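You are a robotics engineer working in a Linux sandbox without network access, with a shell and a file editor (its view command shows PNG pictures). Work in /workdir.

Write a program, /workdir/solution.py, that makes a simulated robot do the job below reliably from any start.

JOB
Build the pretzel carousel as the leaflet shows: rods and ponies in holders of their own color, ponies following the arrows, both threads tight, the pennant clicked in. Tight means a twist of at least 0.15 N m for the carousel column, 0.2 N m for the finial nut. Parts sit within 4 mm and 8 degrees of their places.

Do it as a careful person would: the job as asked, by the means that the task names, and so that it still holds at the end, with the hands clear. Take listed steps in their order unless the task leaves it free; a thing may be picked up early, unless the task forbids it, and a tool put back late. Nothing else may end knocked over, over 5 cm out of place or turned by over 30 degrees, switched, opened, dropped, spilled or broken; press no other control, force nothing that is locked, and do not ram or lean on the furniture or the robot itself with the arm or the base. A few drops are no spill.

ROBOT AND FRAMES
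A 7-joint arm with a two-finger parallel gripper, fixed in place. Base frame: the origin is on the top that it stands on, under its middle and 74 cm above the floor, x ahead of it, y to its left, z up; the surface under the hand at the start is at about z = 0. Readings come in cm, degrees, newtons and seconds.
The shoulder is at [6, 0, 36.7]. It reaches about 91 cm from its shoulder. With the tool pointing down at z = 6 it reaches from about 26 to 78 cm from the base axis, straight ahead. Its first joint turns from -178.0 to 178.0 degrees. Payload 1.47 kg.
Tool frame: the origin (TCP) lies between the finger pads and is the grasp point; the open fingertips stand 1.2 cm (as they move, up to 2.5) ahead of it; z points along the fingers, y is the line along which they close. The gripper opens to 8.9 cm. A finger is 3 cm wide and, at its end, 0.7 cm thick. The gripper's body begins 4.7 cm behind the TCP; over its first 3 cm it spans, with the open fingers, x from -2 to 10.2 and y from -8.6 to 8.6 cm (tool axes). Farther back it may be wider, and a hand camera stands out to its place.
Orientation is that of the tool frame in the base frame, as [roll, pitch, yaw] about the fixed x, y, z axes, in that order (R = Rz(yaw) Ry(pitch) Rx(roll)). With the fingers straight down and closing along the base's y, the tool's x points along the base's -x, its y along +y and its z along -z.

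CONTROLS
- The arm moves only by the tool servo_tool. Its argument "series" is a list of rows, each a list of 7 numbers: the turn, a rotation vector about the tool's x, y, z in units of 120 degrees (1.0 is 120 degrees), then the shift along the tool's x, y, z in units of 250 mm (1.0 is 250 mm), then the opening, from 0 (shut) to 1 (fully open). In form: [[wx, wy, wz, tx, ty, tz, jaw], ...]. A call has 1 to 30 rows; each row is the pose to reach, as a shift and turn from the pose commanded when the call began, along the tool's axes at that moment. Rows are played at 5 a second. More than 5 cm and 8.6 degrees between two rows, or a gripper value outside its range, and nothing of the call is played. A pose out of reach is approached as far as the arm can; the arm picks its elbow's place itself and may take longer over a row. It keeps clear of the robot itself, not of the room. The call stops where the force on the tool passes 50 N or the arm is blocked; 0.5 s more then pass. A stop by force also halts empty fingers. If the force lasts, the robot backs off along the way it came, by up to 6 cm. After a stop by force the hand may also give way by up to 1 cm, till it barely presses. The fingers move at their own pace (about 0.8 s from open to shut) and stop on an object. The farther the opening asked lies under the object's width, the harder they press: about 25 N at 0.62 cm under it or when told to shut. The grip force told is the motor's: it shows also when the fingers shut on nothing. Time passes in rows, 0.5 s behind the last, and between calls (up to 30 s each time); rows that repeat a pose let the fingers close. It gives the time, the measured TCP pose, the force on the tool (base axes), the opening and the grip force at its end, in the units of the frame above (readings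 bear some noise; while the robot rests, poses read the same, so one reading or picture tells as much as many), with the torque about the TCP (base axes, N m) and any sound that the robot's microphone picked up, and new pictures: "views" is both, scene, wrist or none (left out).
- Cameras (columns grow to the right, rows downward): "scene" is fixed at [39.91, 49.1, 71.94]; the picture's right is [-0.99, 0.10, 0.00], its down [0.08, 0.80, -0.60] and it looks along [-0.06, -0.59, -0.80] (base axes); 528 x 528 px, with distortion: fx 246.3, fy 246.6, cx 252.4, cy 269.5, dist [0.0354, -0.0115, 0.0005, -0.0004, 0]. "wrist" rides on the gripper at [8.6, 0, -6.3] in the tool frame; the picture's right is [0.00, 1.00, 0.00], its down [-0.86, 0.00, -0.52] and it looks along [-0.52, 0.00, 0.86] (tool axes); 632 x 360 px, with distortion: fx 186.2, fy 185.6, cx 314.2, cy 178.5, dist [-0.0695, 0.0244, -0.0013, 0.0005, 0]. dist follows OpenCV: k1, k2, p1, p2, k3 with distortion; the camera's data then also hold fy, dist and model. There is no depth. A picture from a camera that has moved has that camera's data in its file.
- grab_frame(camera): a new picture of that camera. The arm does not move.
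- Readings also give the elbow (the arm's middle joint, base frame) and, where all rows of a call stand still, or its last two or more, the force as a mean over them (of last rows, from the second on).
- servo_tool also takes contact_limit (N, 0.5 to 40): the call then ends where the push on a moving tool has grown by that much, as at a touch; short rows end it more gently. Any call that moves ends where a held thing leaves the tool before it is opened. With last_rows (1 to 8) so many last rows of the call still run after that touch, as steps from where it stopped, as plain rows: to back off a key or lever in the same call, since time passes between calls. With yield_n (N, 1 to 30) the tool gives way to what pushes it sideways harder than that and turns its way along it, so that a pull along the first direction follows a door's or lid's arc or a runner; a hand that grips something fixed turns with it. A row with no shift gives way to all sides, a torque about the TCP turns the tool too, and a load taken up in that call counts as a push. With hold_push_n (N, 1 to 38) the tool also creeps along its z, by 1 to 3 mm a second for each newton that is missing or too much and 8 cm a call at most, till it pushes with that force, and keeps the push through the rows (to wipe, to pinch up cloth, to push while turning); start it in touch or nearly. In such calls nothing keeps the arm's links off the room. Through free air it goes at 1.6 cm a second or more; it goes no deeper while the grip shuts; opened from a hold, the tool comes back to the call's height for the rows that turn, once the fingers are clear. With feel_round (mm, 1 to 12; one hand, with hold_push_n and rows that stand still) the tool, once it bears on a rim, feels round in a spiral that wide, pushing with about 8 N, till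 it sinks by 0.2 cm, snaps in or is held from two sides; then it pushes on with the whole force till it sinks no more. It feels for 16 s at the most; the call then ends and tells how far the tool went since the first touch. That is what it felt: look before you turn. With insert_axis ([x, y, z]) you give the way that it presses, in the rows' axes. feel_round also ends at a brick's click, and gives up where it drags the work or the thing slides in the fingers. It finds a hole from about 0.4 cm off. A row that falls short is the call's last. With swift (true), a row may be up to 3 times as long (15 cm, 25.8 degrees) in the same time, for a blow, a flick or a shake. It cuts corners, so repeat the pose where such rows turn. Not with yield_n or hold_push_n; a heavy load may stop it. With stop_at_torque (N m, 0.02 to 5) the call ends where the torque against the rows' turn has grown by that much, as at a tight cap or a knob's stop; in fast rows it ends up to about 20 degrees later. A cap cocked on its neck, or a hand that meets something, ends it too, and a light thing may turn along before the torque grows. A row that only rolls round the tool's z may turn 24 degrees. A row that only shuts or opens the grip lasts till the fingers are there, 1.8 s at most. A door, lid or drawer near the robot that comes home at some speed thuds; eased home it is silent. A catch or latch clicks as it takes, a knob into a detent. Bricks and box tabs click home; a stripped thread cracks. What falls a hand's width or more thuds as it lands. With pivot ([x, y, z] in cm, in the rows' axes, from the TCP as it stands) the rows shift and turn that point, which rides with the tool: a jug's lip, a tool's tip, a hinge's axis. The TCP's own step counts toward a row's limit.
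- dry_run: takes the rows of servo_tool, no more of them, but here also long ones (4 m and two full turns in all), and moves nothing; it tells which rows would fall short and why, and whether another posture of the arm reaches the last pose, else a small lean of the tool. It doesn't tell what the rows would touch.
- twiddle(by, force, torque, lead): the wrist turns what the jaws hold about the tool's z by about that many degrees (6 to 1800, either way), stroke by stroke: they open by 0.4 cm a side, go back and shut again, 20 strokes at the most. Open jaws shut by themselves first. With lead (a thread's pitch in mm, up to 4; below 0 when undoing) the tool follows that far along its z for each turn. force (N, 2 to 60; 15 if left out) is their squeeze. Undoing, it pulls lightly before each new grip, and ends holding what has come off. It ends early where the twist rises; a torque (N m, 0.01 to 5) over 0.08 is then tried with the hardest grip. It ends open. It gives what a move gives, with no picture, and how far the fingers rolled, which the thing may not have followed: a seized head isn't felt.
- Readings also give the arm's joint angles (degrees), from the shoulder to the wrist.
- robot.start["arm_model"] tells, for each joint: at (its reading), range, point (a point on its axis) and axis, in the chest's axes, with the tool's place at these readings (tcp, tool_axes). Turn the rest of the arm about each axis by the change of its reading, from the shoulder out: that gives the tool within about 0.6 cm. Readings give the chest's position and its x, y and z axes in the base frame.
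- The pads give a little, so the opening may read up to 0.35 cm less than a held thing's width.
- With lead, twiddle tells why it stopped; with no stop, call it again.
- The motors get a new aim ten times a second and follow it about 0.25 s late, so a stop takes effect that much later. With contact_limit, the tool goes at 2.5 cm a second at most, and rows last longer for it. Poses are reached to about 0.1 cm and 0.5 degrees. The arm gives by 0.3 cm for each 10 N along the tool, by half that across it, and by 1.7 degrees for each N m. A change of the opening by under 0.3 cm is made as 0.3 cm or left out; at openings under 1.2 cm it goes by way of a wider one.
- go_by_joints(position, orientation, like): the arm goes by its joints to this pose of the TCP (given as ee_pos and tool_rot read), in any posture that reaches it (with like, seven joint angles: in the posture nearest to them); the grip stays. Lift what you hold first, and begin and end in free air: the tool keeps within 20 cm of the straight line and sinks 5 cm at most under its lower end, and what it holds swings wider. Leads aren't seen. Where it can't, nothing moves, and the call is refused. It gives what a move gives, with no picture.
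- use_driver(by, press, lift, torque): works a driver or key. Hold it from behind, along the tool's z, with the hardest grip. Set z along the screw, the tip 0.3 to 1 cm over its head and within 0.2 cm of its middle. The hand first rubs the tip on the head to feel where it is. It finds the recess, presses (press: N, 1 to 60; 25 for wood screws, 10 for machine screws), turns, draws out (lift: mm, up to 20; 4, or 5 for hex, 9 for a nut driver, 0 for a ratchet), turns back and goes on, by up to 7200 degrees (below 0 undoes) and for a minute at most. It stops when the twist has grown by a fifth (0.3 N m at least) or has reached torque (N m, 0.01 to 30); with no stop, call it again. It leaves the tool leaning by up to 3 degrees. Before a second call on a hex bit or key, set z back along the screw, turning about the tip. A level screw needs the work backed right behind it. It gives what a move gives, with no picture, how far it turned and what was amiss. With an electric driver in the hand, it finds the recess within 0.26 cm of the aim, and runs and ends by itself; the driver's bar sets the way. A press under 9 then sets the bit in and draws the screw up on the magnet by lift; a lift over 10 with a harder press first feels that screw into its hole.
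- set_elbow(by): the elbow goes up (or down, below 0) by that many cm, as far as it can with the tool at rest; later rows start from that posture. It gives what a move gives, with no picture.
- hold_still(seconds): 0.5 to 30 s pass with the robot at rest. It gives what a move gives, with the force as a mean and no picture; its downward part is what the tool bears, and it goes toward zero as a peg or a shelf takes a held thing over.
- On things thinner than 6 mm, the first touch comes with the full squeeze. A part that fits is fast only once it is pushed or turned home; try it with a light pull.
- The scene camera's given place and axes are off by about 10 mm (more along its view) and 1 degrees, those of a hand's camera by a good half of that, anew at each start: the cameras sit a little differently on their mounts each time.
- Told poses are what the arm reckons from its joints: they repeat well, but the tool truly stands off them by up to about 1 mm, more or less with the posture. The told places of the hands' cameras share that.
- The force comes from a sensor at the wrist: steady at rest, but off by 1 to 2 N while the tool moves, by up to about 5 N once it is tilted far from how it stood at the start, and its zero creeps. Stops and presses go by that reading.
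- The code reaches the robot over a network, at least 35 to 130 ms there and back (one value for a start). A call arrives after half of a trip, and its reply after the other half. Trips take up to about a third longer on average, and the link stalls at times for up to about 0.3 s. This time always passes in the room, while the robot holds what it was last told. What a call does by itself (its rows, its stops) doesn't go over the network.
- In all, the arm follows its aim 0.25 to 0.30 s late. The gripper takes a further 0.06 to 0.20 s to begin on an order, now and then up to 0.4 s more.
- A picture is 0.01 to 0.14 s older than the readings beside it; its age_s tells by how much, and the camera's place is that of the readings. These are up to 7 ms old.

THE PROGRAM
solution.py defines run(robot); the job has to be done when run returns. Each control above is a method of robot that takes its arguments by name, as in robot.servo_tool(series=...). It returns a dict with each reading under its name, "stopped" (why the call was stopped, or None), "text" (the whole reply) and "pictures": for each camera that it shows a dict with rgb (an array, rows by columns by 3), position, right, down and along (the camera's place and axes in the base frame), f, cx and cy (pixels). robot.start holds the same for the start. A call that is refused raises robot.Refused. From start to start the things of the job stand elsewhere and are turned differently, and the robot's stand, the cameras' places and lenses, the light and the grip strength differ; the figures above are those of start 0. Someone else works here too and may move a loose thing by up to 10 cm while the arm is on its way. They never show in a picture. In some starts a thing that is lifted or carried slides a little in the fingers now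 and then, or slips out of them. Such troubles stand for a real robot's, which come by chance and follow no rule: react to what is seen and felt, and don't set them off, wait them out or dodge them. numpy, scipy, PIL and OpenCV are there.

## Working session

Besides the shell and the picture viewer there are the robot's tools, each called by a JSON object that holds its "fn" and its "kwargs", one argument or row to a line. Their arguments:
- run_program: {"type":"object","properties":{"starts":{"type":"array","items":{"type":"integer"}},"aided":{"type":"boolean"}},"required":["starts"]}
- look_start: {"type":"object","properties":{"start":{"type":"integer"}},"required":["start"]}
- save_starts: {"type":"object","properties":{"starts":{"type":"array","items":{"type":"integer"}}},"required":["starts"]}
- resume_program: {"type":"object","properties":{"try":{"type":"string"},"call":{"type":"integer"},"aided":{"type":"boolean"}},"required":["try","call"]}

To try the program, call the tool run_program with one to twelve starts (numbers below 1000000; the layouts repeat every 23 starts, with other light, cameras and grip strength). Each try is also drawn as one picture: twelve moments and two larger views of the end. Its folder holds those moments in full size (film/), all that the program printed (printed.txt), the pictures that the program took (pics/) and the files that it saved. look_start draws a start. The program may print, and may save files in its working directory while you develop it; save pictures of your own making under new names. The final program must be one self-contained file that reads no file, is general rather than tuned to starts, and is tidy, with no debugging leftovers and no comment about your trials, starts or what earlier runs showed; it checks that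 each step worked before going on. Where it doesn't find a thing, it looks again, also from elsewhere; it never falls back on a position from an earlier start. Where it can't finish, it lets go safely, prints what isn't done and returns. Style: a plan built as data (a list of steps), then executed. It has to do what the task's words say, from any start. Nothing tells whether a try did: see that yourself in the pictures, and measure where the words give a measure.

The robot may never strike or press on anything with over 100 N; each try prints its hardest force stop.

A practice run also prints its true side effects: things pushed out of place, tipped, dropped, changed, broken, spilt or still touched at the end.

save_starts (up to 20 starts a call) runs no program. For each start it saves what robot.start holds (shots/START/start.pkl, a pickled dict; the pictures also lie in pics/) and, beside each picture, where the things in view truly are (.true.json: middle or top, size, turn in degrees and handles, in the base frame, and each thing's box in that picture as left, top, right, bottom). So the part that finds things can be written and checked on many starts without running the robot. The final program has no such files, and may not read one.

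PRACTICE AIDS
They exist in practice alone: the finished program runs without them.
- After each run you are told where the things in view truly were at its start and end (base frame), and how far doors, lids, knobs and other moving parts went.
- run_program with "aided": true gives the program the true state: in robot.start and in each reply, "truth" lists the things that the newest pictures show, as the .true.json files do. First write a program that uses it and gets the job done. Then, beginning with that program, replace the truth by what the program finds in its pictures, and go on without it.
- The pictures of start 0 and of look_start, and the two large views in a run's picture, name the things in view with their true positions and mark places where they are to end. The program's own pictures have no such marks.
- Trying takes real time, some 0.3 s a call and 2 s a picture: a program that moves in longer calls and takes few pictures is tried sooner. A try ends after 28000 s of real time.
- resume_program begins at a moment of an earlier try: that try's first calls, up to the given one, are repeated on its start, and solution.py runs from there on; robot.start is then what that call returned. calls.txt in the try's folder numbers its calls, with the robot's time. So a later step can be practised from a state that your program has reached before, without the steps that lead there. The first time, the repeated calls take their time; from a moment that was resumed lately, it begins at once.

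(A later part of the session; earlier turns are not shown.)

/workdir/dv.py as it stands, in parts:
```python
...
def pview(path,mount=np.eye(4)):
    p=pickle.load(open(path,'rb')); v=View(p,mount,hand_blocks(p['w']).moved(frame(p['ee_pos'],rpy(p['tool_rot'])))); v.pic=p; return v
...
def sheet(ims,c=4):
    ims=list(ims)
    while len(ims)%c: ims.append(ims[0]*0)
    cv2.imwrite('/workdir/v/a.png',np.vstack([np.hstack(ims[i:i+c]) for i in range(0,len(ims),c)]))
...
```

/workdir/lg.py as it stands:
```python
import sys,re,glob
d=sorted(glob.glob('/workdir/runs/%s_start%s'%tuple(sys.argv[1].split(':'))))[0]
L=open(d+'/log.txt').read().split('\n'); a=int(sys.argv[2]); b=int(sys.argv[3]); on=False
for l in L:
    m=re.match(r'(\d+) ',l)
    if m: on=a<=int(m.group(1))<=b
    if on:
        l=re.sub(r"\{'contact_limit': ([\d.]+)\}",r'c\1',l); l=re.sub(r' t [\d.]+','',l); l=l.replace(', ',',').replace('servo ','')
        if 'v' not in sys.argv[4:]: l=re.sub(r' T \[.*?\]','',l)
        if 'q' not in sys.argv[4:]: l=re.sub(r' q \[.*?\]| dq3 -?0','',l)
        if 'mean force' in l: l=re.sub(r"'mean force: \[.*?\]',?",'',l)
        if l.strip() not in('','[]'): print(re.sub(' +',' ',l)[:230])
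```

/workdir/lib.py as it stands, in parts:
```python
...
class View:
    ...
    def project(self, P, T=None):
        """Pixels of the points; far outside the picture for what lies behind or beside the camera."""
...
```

View /workdir/start0/pics/000_scene.png

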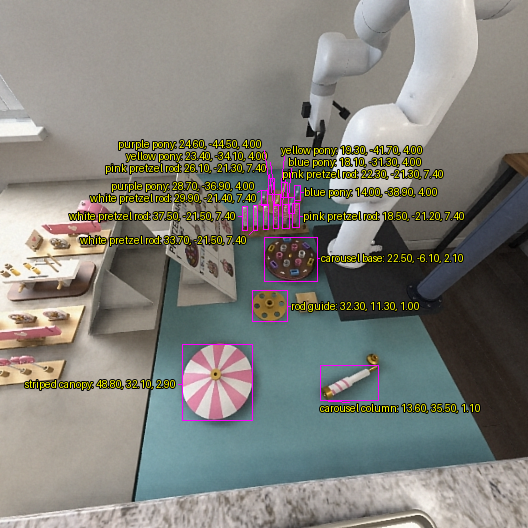

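```bash
cd /workdir && cat dev.py t_held.py t_ov.py; for s in 0 3 12 15 16 17 19 22; do echo "== $s"; grep '^##' runs/032_start$s/log.txt | grep -v 'in place' | cut -c1-150; done; nproc; ls runs/032_start3 | head -20 | tr '\n' ' '
```

```text
# development wrapper: logs every call and keeps every picture
import sys; sys.path.insert(0,'/workdir')
import pickle, time, numpy as np
SKIP=('time','ee_pos','tool_rot','contact_force','torque','gripper_width','gripper_force','joint angles','elbow','chest position','chest axes',"joints allow a turn about the tool's z of",'stops so far','mean force','hardest press of base, trunk or arm so far')
def P(*a):
    with open('log.txt','a') as f: print(*a,file=f)
class Spy:
    def __init__(s,r): s.r=r; s.start=r.start; s.Refused=r.Refused; s.last=r.start; s.n=0; s.calls=0; s.truth=None
    def __getattr__(s,name):
        def f(**k):
            s.calls+=1
            try: l=getattr(s.r,name)(**k)
            except s.Refused as e: s.calls-=1; P(s.calls,name,'REFUSED',e,{a:np.round(b,1).tolist() for a,b in k.items() if a in('position','orientation','like')}); raise
            if name=='grab_frame':
                d=dict(l['pictures'][k['camera']]); d.update(ee_pos=s.last['ee_pos'],tool_rot=s.last['tool_rot'],w=s.last['gripper_width'],q=s.last['joint angles'],truth=l.get('truth'))
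                s.truth=l.get('truth'); pickle.dump(d,open('p%03d.pkl'%s.n,'wb')); P(s.calls,'pic p%03d'%s.n); s.n+=1
                return l
            o={a:(np.round(b,2).tolist() if not isinstance(b,str) else b) for a,b in k.items() if a not in('series','views','position','orientation','like')}
            q=np.array(l['joint angles']); ex=''
            if 'like' in k: ex='dq %.0f'%np.abs(q-k['like']).max()
            elif 'series' in k: ex='n%d d%.2f dq3 %.0f'%(len(k['series']),25*np.linalg.norm(k['series'][-1][3:6]),q[2]-s.last['joint angles'][2])
            P(s.calls,name[:5],o or '',ex,'t',l['time'],l['ee_pos'],l['tool_rot'],'F',l['contact_force'],'T',l['torque'],'w',l['gripper_width'],'q',[round(x) for x in q])
            t=[x for x in l['text'].split('\n') if x.split(':')[0] not in SKIP]
            if t: P('   ',[x.replace('the force on the tool changed by as much as was asked','TOUCH').split('; the commanded')[0] for x in t])
            s.last=l
            return l
        return f
import sys; sys.path.insert(0,'/workdir')
from dv import *
import devrun,os
def held_cases(runs):
    out=[]
    for d in runs:
        for f in sorted(glob.glob(d+'/s[0-9]*.pkl')):
            e=devrun.load(f)
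            if e.arm.guests: out.append((d,f[-7:-4],e.arm.guests[0].name))
    return out
def case(d,n):
    e=devrun.load(d+'/s%s.pkl'%n); v=pview(d+'/p%s.pkl'%n,e.mount); return e,v,e.arm.guests[0]
if not os.path.exists('held032.pkl'): pickle.dump(held_cases(rdir('032')),open('held032.pkl','wb'))
CASES=pickle.load(open('held032.pkl','rb'))
if __name__=='__main__':
    K=70; xs=np.arange(-3.2,3.2,1/K); zs=np.arange(6.6,-0.6,-1/K); acc={1:[],-1:[]}
    for d,n,name in CASES:
        if name!='pony': continue
        e,v,t=case(d,n); eye=apply(inv(t.T),v.eye)
        if e.arm.width<3 or t.T[2,3]<4 or abs(eye[2]-3.5)>5.5: continue
        s=int(np.sign(eye[1])); P=np.stack(np.broadcast_arrays(xs[None],0.4*s,zs[:,None]),-1)
        uv=v.project(apply(t.T,P)); im=sample(v.smooth,uv); g=np.sqrt(sum((cv2.Sobel(np.log(im+4),cv2.CV_32F,*a,ksize=5)**2).sum(2) for a in((1,0),(0,1))))
        acc[s].append((im,g,sample(v.likeness(t.colour),uv))); print(d[-7:],n,t.colour,eye.round(1),end=' | ')
    ims=[]
    for s in acc:
        if not acc[s]: continue
        g=np.median([a[1] for a in acc[s]],0); im=np.repeat(np.uint8(255*np.clip(g/np.percentile(g,98),0,1))[...,None],3,2)
        for x in np.arange(-3,3.1,1): cv2.line(im,(int((x+3.2)*K),0),(int((x+3.2)*K),999),(90,50,0),1)
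        for z in range(0,7): cv2.line(im,(0,int((6.6-z)*K)),(999,int((6.6-z)*K)),(90,50,0),1)
        cv2.polylines(im,[np.int32([((x+3.2)*K,(6.6-z)*K) for x,z in PONY_PROFILE])],True,(0,0,255),1)
        ims.append(cv2.resize(im,None,fx=1.7,fy=1.7,interpolation=cv2.INTER_CUBIC))
    sheet(ims,len(ims))
import sys; sys.path.insert(0,'/workdir')
from dv import *
import devrun
ims=[]
for a in sys.argv[1:]:
    r,s,ns=a.split(':'); d=rdir(r,s)[0]
    for n in ns.split(','):
        e=devrun.load(d+'/s%03d.pkl'%int(n)); v=pview(d+'/p%03d.pkl'%int(n),e.mount)
        t=e.arm.guests[0] if e.arm.guests else min([t for t in e.scene.things if not t.guests],key=lambda t:norm(t.T[:3,3]-e.arm.T[:3,3]))
        ims.append(overlay([t],v,400,pad=25,label=s+' '+n))
sheet(ims,4)
== 0
## prepared 18 [159s]
## step 7: the finial nut is not where it was [998s]
## end real 1399s cpu 83s mem 211
== 3
## prepared 17 [64s]
## step 2: the column doesn't go in [108s]
## step 2: the column doesn't go in [125s]
## step 2: the column doesn't go in [143s]
## step 2: the column doesn't go in [168s]
## step 2: the column doesn't go in [184s]
## step 2: the column doesn't go in [208s]
## not done: step 2 failed for the column [212s]
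## end real 212s cpu 19s mem 219
== 12
## prepared 18 [139s]
## step 5: the purple pony is not where it was [964s]
## step 7: the finial nut is not where it was [1076s]
## end real 1435s cpu 77s mem 215
== 15
## prepared 18 [149s]
## step 1: the base is not where it was [173s]
## step 5: the yellow pony doesn't go in [970s]
## step 5: the yellow pony is not where it was [992s]
## end real 1498s cpu 77s mem 219
== 16
## prepared 18 [179s]
## step 5: no grip serves for the purple pony [718s]
## step 5: no grip serves for the purple pony [720s]
## step 5: no grip serves for the purple pony [721s]
## step 5: no grip serves for the purple pony [722s]
## step 5: no grip serves for the purple pony [724s]
## step 5: no grip serves for the purple pony [725s]
## not done: step 5 failed for the purple pony [725s]
## end real 725s cpu 99s mem 217
== 17
## prepared 18 [153s]
## step 1: the base is not where it was [176s]
## end real 1493s cpu 83s mem 215
== 19
## prepared 17 [55s]
## step 5: go_by_joints was refused: it found no way there; nothing moved [764s]
## step 5: go_by_joints was refused: it found no way there; nothing moved [767s]
## step 8: no grip serves for the pennant [1251s]
## step 8: no grip serves for the pennant [1252s]
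## step 8: no grip serves for the pennant [1254s]
## step 8: no grip serves for the pennant [1255s]
## step 8: no grip serves for the pennant [1256s]
## step 8: no grip serves for the pennant [1258s]
## not done: step 8 failed for the pennant [1258s]
## end real 1258s cpu 49s mem 218
== 22
## prepared 17 [70s]
## step 5: there is no free way [599s]
## step 5: the arm was stopped on its way: the arm was blocked; the commanded pose is now the measured one [609s]
## step 5: the yellow pony is not where it was [729s]
## step 5: no grip serves for the yellow pony [738s]
## step 5: no grip serves for the yellow pony [738s]
## step 5: no grip serves for the yellow pony [738s]
## step 5: no grip serves for the yellow pony [739s]
## step 5: no grip serves for the yellow pony [739s]
## not done: step 5 failed for the yellow pony [739s]
## end real 739s cpu 43s mem 219
2
calls.txt errs.pkl film film.png job0029.pkl log.txt p000.pkl p001.pkl p002.pkl p003.pkl p004.pkl p005.pkl p006.pkl p007.pkl p008.pkl p009.pkl p010.pkl p011.pkl p012.pkl p013.pkl 
```

```bash
cd /workdir && python lg.py 032:3 29 62 | cut -c1-170; echo; grep -n '^##' runs/032_start15/log.txt | sed -n 12,18p
```

```text
29 pic p012
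## prepared 17 [64s]
30 n1 d0.00 [40.28,-18.68,14.81] [-179.9,0.1,0.2] F [0.6,-0.1,-0.1] w 3.36
31 go_by dq 1 [36.01,-43.28,18.49] [-179.9,15.1,-177.3] F [0.5,-0.2,-0.1] w 3.36
32 pic p013
 fit column n137 m0.83 [ 0.07 0.1 -0.06] [ 0. -0. 0.1] | err [-0.16 -0.08] z0 1.4/-0.9 tilt 93
33 c7.0 n5 d11.90 dq3 6 [36.09,-43.2,6.56] [-179.9,15.1,-177.2] F [0.6,-0.3,0.2] w 3.36
34 pic p014
 fit column n140 m0.81 [0. 0.05 0.01] [-0. 0. 0.] | err [-0.16 -0.03] z0 1.5/-0.9 tilt 93
35 c7.0 n2 d2.50 dq3 1 [36.12,-43.13,4.03] [-179.9,15.1,-177.2] F [0.5,-0.2,0.1] w 3.36
36 c4.0 n4 d1.00 [36.11,-43.14,3.04] [-179.9,15.1,-177.3] F [0.4,-0.3,0.3] w 3.36
37 n1 d0.00 [36.1,-43.14,3.05] [-179.9,15.1,-177.3] F [0.5,-0.3,0.4] w 2.21
38 pic p015
 fit column HELD n87 m0.79 [-0.01 0.05 0.04] [ 0. 0. -0.] | err [-0.16 -0.02] z0 1.5/-0.9 tilt 93
39 n2 d1.00 dq3 -1 [36.06,-43.17,4.07] [-179.9,15.1,-177.3] F [0.7,-0.3,-0.9] w 2.21
40 n14 d14.40 dq3 -6 [36.0,-43.22,18.45] [-179.9,15.1,-177.3] F [0.6,-0.3,-0.8] w 2.21
41 go_by dq 4 [36.05,-38.9,27.3] [-142.0,16.1,-68.6] F [0.6,-1.0,-0.4] w 2.21
42 go_by dq 1 [37.59,-40.07,21.44] [-179.9,-77.9,32.8] F [0.7,-1.3,0.0] w 2.21
43 pic p016
 fit column HELD n88 m0.74 [-0. -0.09 -0.09] [ 0. 0. -0.] | err [ 0.08 -0.03] z0 15.3/15.4 tilt 0
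44 c7.0 n5 d11.87 dq3 -4 [37.54,-40.08,9.57] [-179.8,-77.8,32.6] F [0.5,-1.3,0.1] w 2.21
45 pic p017
 fit column HELD n87 m0.76 [-0. -0.09 -0.05] [ 0. 0. -0.] | err [ 0.04 -0.04] z0 3.4/3.5 tilt 0
46 c7.0 n2 d2.50 dq3 -1 [37.58,-40.06,7.07] [-179.8,-77.8,32.7] F [0.9,-1.3,0.8] w 2.16
47 c3.0 n8 d1.72 [37.6,-40.04,6.7] [-179.7,-77.8,32.5] F [0.5,-1.0,1.5] w 2.16
 ['stopped in row 4: TOUCH']
48 c5.0 n15 d1.33 [37.6,-40.04,6.7] [-179.7,-77.8,32.5] F [0.6,-1.0,1.4] w 2.16
 ['stopped in row 4: TOUCH']
## step 2: the column doesn't go in [108s]
49 n2 d0.39 [37.59,-40.03,7.09] [-179.7,-77.8,32.5] F [0.6,-1.3,0.1] w 2.16
50 n13 d14.37 dq3 4 [37.54,-39.97,21.42] [-179.7,-77.8,32.6] F [0.6,-1.4,0.1] w 2.16
51 go_by dq 0 [37.96,-40.48,21.45] [-179.5,-77.8,47.4] F [0.7,-1.4,0.0] w 2.16
52 pic p018
 fit column HELD n87 m0.51 [ 0.06 -0.09 0.05] [ 0. 0. -0.] | err [0.2 0.14] z0 15.4/14.8 tilt 0
53 c7.0 n5 d11.90 dq3 -4 [37.91,-40.43,9.54] [-179.5,-77.8,47.3] F [0.7,-1.2,0.1] w 2.16
54 pic p019
 fit column HELD n85 m0.46 [ 0.09 -0.1 -0.1 ] [ 0. 0. -0.] | err [0.28 0.08] z0 3.3/2.8 tilt 0
55 c7.0 n2 d2.50 dq3 -1 [37.83,-40.43,7.09] [-179.5,-77.8,47.3] F [0.9,-1.4,0.4] w 2.16
56 c3.0 n8 d1.72 [37.9,-40.41,6.7] [-179.8,-77.9,47.5] F [1.1,-1.3,1.0] w 2.16
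 ['stopped in row 3: TOUCH']
57 c5.0 n15 d1.33 [37.9,-40.42,6.7] [-179.6,-77.8,47.3] F [0.8,-1.1,1.4] w 2.16
 ['stopped in row 4: TOUCH']
## step 2: the column doesn't go in [125s]
58 n2 d0.39 [37.88,-40.43,7.08] [-179.5,-77.8,47.3] F [0.8,-1.5,0.0] w 2.16
59 n13 d14.40 dq3 4 [37.92,-40.41,21.48] [-179.5,-77.8,47.3] F [0.6,-1.5,0.3] w 2.16
60 go_by dq 0 [38.36,-40.71,21.49] [179.8,-77.8,62.8] F [0.6,-1.4,0.1] w 2.16
61 pic p020
 fit column HELD n82 m0.46 [ 0.05 -0.05 0.17] [ 0. 0. -0.] | err [0.19 0.23] z0 15.6/14.8 tilt 0
62 c7.0 n5 d11.90 dq3 -3 [38.26,-40.7,9.6] [179.7,-77.8,62.9] F [0.6,-1.5,0.1] w 2.16

457:## step 5: the purple pony is in place [731s]
494:## step 5: the yellow pony is in place [771s]
535:## step 5: the purple pony is in place [821s]
572:## step 5: the blue pony is in place [872s]
630:## step 5: the yellow pony doesn't go in [970s]
649:## step 5: the yellow pony is not where it was [992s]
659:## step 5: the yellow pony is in place [999s]
```

```bash
cd /workdir && sed -n 573,660p runs/032_start15/log.txt | sed 's/ t [0-9.]*//; s/ q \[.*\]//; s/, /,/g; s/ T \[[^]]*\]//' | cut -c1-200
```

```text
395 servo  n1 d0.00 dq3 0 [26.42,28.51,19.96] [-179.9,-38.4,39.3] F [0.4,-0.4,-0.3] w 6.44
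396 go_by  dq 1 [39.62,3.74,17.73] [-174.3,-15.5,5.5] F [0.1,-0.2,-0.3] w 6.44
397 go_by  dq 1 [13.74,-22.87,20.22] [-179.9,15.1,-35.5] F [0.4,-0.4,0.2] w 6.44
398 pic p103
   fit yellow pony  n45 m0.87 [-0.05 -0.13 -0.01] [0.  0.  0.1] | err [-0.09  0.03] z0 1.0/1.0 tilt 0 dyaw -0.2
399 servo {'contact_limit': 7.0} n5 d11.30 dq3 -1 [13.73,-22.99,8.97] [-179.9,15.1,-35.4] F [0.2,-0.3,-0.2] w 6.44
400 pic p104
   fit yellow pony  n44 m0.80 [-0.02  0.05 -0.01] [-0.   0.  -0.1] | err [-0.1   0.08] z0 1.0/1.0 tilt 0 dyaw -0.3
401 servo {'contact_limit': 7.0} n2 d1.90 dq3 -1 [13.73,-22.92,7.02] [-179.9,15.1,-35.4] F [0.1,-0.3,0.1] w 6.44
402 servo {'contact_limit': 4.0} n6 d1.60 dq3 -1 [13.71,-22.94,5.45] [-179.9,15.1,-35.4] F [0.2,-0.3,-0.2] w 6.44
403 servo  n1 d0.00 dq3 0 [13.71,-22.94,5.47] [-179.9,15.1,-35.4] F [0.3,-0.4,0.4] w 5.32
404 pic p105
   fit yellow pony HELD n41 m0.63 [-0.07 -0.07 -0.05] [ 0. -0. -0.] | err [-0.04  0.05] z0 1.0/1.0 tilt 0 dyaw -0.4
405 servo  n3 d1.60 dq3 1 [13.69,-22.93,7.04] [-179.9,15.1,-35.4] F [0.2,-0.3,-0.3] w 5.28
406 servo  n13 d13.20 dq3 3 [13.76,-22.83,20.23] [-180.0,15.2,-35.4] F [0.3,-0.2,-0.4] w 5.28
407 go_by  dq 5 [13.63,-33.42,20.22] [-179.9,15.1,-35.5] F [0.4,-0.2,-0.2] w 5.28
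408 pic p106
   fit yellow pony HELD n40 m0.62 [-0.04 -0.05  0.04] [ 0. -0.  0.] | err [-0.09  0.09] z0 15.8/15.7 tilt 1 dyaw -0.5
409 servo {'contact_limit': 7.0} n5 d11.27 dq3 2 [13.74,-33.35,8.96] [-179.9,15.1,-35.4] F [0.5,-0.4,-0.2] w 5.28
410 pic p107
   fit yellow pony HELD n41 m0.61 [-0.06 -0.05 -0.02] [ 0. -0. -0.] | err [-0.01  0.06] z0 4.5/4.5 tilt 1 dyaw -0.4
411 servo {'contact_limit': 7.0} n2 d1.90 dq3 -0 [13.73,-33.36,7.07] [-179.9,15.1,-35.4] F [0.1,-0.3,-0.2] w 5.28
412 servo {'contact_limit': 3.0} n11 d2.26 dq3 -0 [13.74,-33.39,5.5] [-179.9,15.1,-35.4] F [0.4,-0.3,0.5] w 5.28
    ['stopped in row 9: TOUCH']
413 servo  n1 d0.00 dq3 0 [13.73,-33.38,5.49] [-179.9,15.1,-35.4] F [0.3,-0.2,0.2] w 6.47
414 servo  n3 d1.57 dq3 0 [13.62,-33.36,7.03] [-179.9,15.1,-35.4] F [0.1,-0.3,-0.3] w 6.47
415 servo  n12 d13.17 dq3 0 [13.68,-33.35,20.22] [-179.9,15.1,-35.4] F [0.4,-0.3,-0.1] w 6.47
416 servo  n1 d0.00 dq3 0 [13.68,-33.36,20.21] [-179.9,15.1,-35.4] F [0.4,-0.3,-0.1] w 6.47
417 go_by  dq 0 [13.53,-33.23,20.28] [180.0,15.1,144.6] F [0.0,-0.2,-0.5] w 6.47
418 pic p108
   fit yellow pony  n45 m0.87 [-0.01 -0.05 -0.01] [-0.  -0.   0.1] | err [-0.01  0.02] z0 1.0/1.0 tilt 0 dyaw -0.2
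419 servo {'contact_limit': 7.0} n5 d11.30 dq3 0 [13.57,-33.31,8.95] [180.0,15.1,144.7] F [0.1,-0.4,-0.3] w 6.47
420 pic p109
   fit yellow pony  n46 m0.80 [ 0.09 -0.01 -0.01] [-0.   0.   0.2] | err [0.08 0.01] z0 1.0/1.0 tilt 0 dyaw -0.1
421 servo {'contact_limit': 7.0} n2 d1.90 dq3 2 [13.67,-33.36,7.05] [180.0,15.1,144.7] F [0.1,-0.2,-0.1] w 6.47
422 servo {'contact_limit': 4.0} n6 d1.60 dq3 0 [13.63,-33.32,5.45] [179.9,15.1,144.7] F [0.2,-0.2,-0.2] w 6.47
423 servo  n1 d0.00 dq3 0 [13.63,-33.32,5.46] [179.9,15.1,144.7] F [0.1,-0.3,0.0] w 5.28
424 pic p110
   fit yellow pony HELD n45 m0.62 [-0.01 -0.02  0.03] [-0.  0.  0.] | err [0.08 0.02] z0 1.0/1.0 tilt 1 dyaw -0.3
425 servo  n3 d1.60 dq3 -0 [13.67,-33.36,7.01] [180.0,15.1,144.7] F [0.1,-0.1,-0.6] w 5.28
426 servo  n13 d13.20 dq3 -5 [13.57,-33.26,20.25] [180.0,15.0,144.7] F [0.1,-0.3,-0.6] w 5.28
427 go_by  dq 0 [40.46,-10.69,20.12] [180.0,14.7,-148.0] F [0.2,-0.5,-0.5] w 5.28
428 go_by  dq 1 [33.76,26.08,19.81] [180.0,14.9,-80.5] F [0.3,-0.8,-0.1] w 5.28
429 pic p111
   fit yellow pony HELD n45 m0.58 [ 0.05 -0.   -0.02] [0. 0. 0.] | err [-0.01  0.05] z0 15.3/15.3 tilt 1 dyaw 0.5
   fit base  n292 m0.76 [-0.03  0.08 -0.05] [ 0.  -0.   0.2] | err [-0.09 -0.01] z0 -0.1/0.0 tilt 0 dyaw -0.3
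430 servo {'contact_limit': 7.0} n5 d9.28 dq3 4 [33.75,26.23,10.53] [180.0,14.9,-80.6] F [0.3,-0.6,-0.2] w 5.28
431 pic p112
   fit yellow pony HELD n46 m0.65 [ 0.02  0.   -0.  ] [-0. -0.  0.] | err [-0.04  0.1 ] z0 6.1/6.0 tilt 1 dyaw 0.4
   fit base  n149 m0.77 [ 0.    0.06 -0.05] [-0.   0.  -0.2] | err [-0.09  0.05] z0 -0.0/0.0 tilt 0 dyaw -0.5
432 servo {'contact_limit': 7.0} n2 d1.50 dq3 2 [33.74,26.21,9.09] [180.0,14.9,-80.6] F [0.3,-0.2,-0.3] w 5.28
433 servo {'contact_limit': 3.0} n12 d2.66 dq3 2 [33.73,26.25,7.95] [180.0,14.9,-80.6] F [0.3,-0.6,0.4] w 5.28
    ['stopped in row 7: TOUCH']
434 servo {'contact_limit': 5.0} n17 d1.55 dq3 0 [33.7,26.25,7.97] [180.0,14.9,-80.5] F [0.3,-0.6,-0.3] w 5.28
    ['stopped in row 4: TOUCH']
435 servo {'hold_push_n': 5,'feel_round': 4,'insert_axis': [0.26,-0.0,0.97]} n3 d0.00 dq3 2 [33.42,26.66,6.49] [178.2,15.4,-80.7] F [-0.4,0.2,6.4] w 5.14
    ['the tool went since the first touch: [-0.3,0.41,-0.54]']
## step 5: the yellow pony doesn't go in [970s]
436 servo  n4 d2.63 dq3 -4 [33.74,26.19,8.86] [178.4,15.3,-80.6] F [0.7,-0.4,-0.3] w 5.14
437 servo  n10 d10.78 dq3 -5 [33.67,26.12,19.61] [178.4,15.3,-80.6] F [0.4,-0.4,-0.2] w 5.14
438 go_by  dq 1 [33.72,26.24,19.82] [180.0,15.4,-80.6] F [0.4,-0.5,-0.1] w 5.14
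439 pic p113
   fit yellow pony HELD n44 m0.20 [-0.02 -0.01  0.05] [ 0. -0. -0.] | err [-0.11  0.22] z0 15.4/15.6 tilt 9 dyaw -0.6
   fit base  n311 m0.74 [-0.03 -0.09 -0.01] [-0. -0.  0.] | err [-0.11  0.06] z0 -0.0/0.0 tilt 0 dyaw -0.5
440 servo {'contact_limit': 7.0} n5 d9.30 dq3 4 [33.74,26.18,10.54] [180.0,15.4,-80.7] F [0.5,-0.3,-0.4] w 5.14
441 pic p114
   fit yellow pony HELD n41 m0.24 [-0.   -0.    0.24] [-0. -0.  0.] | err [-0.08  0.26] z0 6.3/6.4 tilt 9 dyaw -0.7
   fit base  n149 m0.77 [-0.05  0.07 -0.09] [-0.  0.  0.] | err [-0.16  0.14] z0 -0.1/0.0 tilt 0 dyaw -0.4
442 servo {'contact_limit': 7.0} n2 d1.50 dq3 2 [33.69,26.24,9.04] [-180.0,14.9,-80.6] F [0.4,-0.4,-0.2] w 5.14
443 servo {'contact_limit': 3.0} n12 d2.66 dq3 2 [33.63,26.28,7.54] [-180.0,15.0,-80.6] F [0.4,-0.2,0.0] w 5.14
    ['stopped in row 8: TOUCH']
444 servo  n1 d0.00 dq3 0 [33.63,26.28,7.54] [-180.0,15.0,-80.6] F [0.3,-0.4,0.0] w 6.44
445 servo  n3 d1.52 dq3 -2 [33.62,26.14,9.12] [-180.0,14.9,-80.6] F [0.4,-0.3,-0.1] w 6.44
446 servo  n11 d10.80 dq3 -6 [33.81,26.13,19.93] [-180.0,14.9,-80.6] F [0.4,-0.5,-0.3] w 6.44
447 pic p115
   fit yellow pony  n44 m0.39 [0.04 0.13 0.01] [-1.3  1.5 -0.4] | err [1.49 0.49] z0 2.6/1.3 tilt 52 dyaw 0.1
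## step 5: the yellow pony is not where it was [992s]
448 pic p116
   fit base  n349 m0.71 [ 0.07 -0.02 -0.04] [ 0.   0.  -0.2] | err [-0.09  0.12] z0 -0.0/0.0 tilt 0 dyaw -0.6
449 go_by  dq 3 [29.56,26.26,26.21] [179.7,-31.2,0.2] F [0.5,-0.4,-0.5] w 6.44
450 pic p117
451 go_by  dq 1 [32.99,22.27,26.17] [-179.9,-30.9,80.0] F [0.7,-0.6,-0.1] w 6.44
452 pic p118
   fit yellow pony  n103 m0.45 [-0.14 -0.08  0.  ] [-0.  -0.   1.2] | err [1.28 0.2 ] z0 2.6/1.3 tilt 52 dyaw 1.5
453 pic p119
   fit yellow pony  n52 m0.42 [-0.01 -0.    0.  ] [-0.3 -0.2  0.6] | err [1.26 0.21] z0 2.6/1.3 tilt 52 dyaw 2.2
## step 5: the yellow pony is in place [999s]
454 servo  n1 d0.00 dq3 0 [32.99,22.28,26.19] [-179.9,-30.9,80.0] F [0.8,-0.7,-0.2] w 6.44
```

```bash
cd /workdir && grep -h "two sides\|sank\|went since" runs/0[23]*/log.txt | sed 's/\[-\?[0-9][^]]*\]/[..]/' | sort | uniq -c | cut -c1-260; grep -n "not where" -B12 runs/032_start22/log.txt | sed 's/ t [0-9.]*//; s/ q \[.*\]//; s/, /,/g; s/ T \[[^]]*\]//' | cut -c1-180
python - <<'E'
import re,glob,collections,numpy as np
A=collections.defaultdict(list);B=collections.defaultdict(list)
for f in glob.glob('/workdir/runs/032_*/log.txt'):
    L=open(f).read().split('\n')
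    for i,l in enumerate(L):
        m=re.match(r'   fit (.*?) (HELD)? n(\d+) m([\d.]+)',l)
        if m:
            k=m.group(1).split()[-1]
            (A if 'in place' in L[i+1] else B)[k+(' H' if m.group(2) else '')].append((int(m.group(3)),float(m.group(4))))
for n,D in(('confirm',A),('other',B)):
    for k,v in D.items():
        v=np.array(v); print(n,k,len(v),'n',np.percentile(v[:,0],[0,10,50]).round(),'m',np.percentile(v[:,1],[0,5,25,50]).round(2))
E
python - <<'E'
import sys; sys.path.insert(0,'/workdir')
from dv import *
ims=[]
for d,ns in(('032_start15',(115,117,118)),):
  for n in ns:
    v=pview('/workdir/runs/%s/p%03d.pkl'%(d,n)); t=[x for x in v.pic['truth'] if 'pony' in x['name'] and x['tilt']>20][0]
    u=v.project(np.array([t['centre']]))[0]; k=4.5; M=np.array([[k,0,220-k*u[0]],[0,k,220-k*u[1]]]); ims.append(cv2.warpAffine(v.rgb[:,:,::-1],M,(440,440),flags=cv2.INTER_CUBIC))
sheet(ims,3)
E
```

```text
      1     ["out of reach, approached as far as the arm can: row 1, 3 (row 1: the arm would meet the robot's body; short by 0.0 cm and 0.0 degrees)", 'the tool went since the first touch: [..]', 'stopped in row 3: it sank and bears again, or is held from two 
     28     ['the tool went since the first touch: [..]', 'stopped in row 3: it sank and bears again, or is held from two sides']
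      7     ['the tool went since the first touch: [..]']
492-334 servo {'contact_limit': 7.0} n2 d1.50 dq3 -1 [36.84,15.08,9.19] [180.0,22.0,110.5] F [-0.4,0.2,0.1] w 5.25
493-335 servo {'contact_limit': 3.0} n12 d2.66 dq3 -0 [36.9,15.09,8.32] [180.0,22.0,110.5] F [-0.6,0.1,-0.3] w 5.15
494-    ['stopped in row 6: TOUCH']
495-336 servo {'contact_limit': 5.0} n20 d1.81 dq3 -0 [36.86,15.14,8.13] [180.0,22.0,110.5] F [-0.2,0.3,0.2] w 5.15
496-    ['stopped in row 6: TOUCH']
497-337 servo {'hold_push_n': 5,'feel_round': 4,'insert_axis': [0.37,-0.0,0.93]} n3 d0.00 dq3 1 [36.79,15.42,7.48] [-179.4,22.0,110.8] F [-0.5,0.4,1.2] w 5.15
498-    ['the tool went since the first touch: [-0.12,0.32,-0.6]','stopped in row 3: it sank and bears again,or is held from two sides']
499-338 servo  n1 d0.00 dq3 0 [36.79,15.42,7.47] [-179.4,22.0,110.8] F [-0.6,0.0,0.1] w 6.53
500-339 servo  n3 d1.71 dq3 1 [36.8,15.17,9.14] [-179.4,22.0,110.8] F [-0.4,0.3,-0.1] w 6.53
501-340 servo  n10 d10.76 dq3 3 [36.68,15.25,19.91] [-179.4,22.0,110.8] F [-0.2,-0.2,0.1] w 6.53
502-341 pic p091
503-   fit yellow pony  n44 m0.36 [-0.16  0.09 -0.01] [-1.  -2.3  0.6] | err [-0.6  -0.84] z0 2.6/2.4 tilt 30 dyaw 8.2
504:## step 5: the yellow pony is not where it was [729s]
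confirm base 5 n [311. 331. 366.] m [0.94 0.94 0.94 0.95]
confirm column 7 n [109. 110. 123.] m [0.77 0.8  0.87 0.88]
confirm guide 7 n [138. 139. 142.] m [0.77 0.78 0.8  0.8 ]
confirm rod 42 n [29. 30. 36.] m [0.63 0.7  0.74 0.86]
confirm pony 32 n [44. 44. 44.] m [0.42 0.65 0.81 0.84]
confirm canopy 5 n [124. 131. 142.] m [0.98 0.98 0.98 0.98]
confirm nut 5 n [52. 52. 59.] m [0.71 0.72 0.76 0.83]
confirm pennant 4 n [47. 51. 70.] m [0.46 0.46 0.48 0.6 ]
other base 263 n [  0. 143. 326.] m [0.   0.   0.76 0.83]
other leaflet 16 n [ 64.  94. 198.] m [0.09 0.1  0.19 0.46]
other canopy 18 n [124. 133. 164.] m [0.63 0.64 0.72 1.  ]
other rack 16 n [453. 474. 609.] m [0.48 0.54 0.58 0.62]
other tray 16 n [264. 266. 323.] m [0.61 0.61 0.68 0.7 ]
other guide 106 n [120. 126. 149.] m [0.77 0.8  0.85 0.88]
other block 8 n [229. 251. 339.] m [0.69 0.69 0.72 0.76]
other column 53 n [108. 121. 140.] m [0.46 0.72 0.8  0.85]
other nut 30 n [ 0. 32. 74.] m [0.   0.05 0.67 0.8 ]
other base H 15 n [254. 255. 264.] m [0.31 0.33 0.58 0.77]
other column H 55 n [75. 80. 87.] m [0.45 0.47 0.66 0.76]
other guide H 21 n [115. 117. 122.] m [0.87 0.88 0.89 0.9 ]
other rod 84 n [40. 53. 55.] m [0.45 0.58 0.67 0.72]
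other rod H 126 n [21. 36. 49.] m [0.43 0.51 0.65 0.7 ]
other pony 95 n [16. 44. 45.] m [0.12 0.38 0.69 0.78]
other pony H 125 n [18. 37. 41.] m [0.2  0.41 0.52 0.57]
other canopy H 15 n [100. 100. 115.] m [0.94 0.95 0.98 1.  ]
other nut H 18 n [47. 48. 48.] m [0.81 0.84 0.84 0.86]
other pennant 8 n [40. 56. 68.] m [0.48 0.49 0.52 0.54]
other pennant H 12 n [ 7.  9. 28.] m [0.06 0.12 0.26 0.5 ]
```

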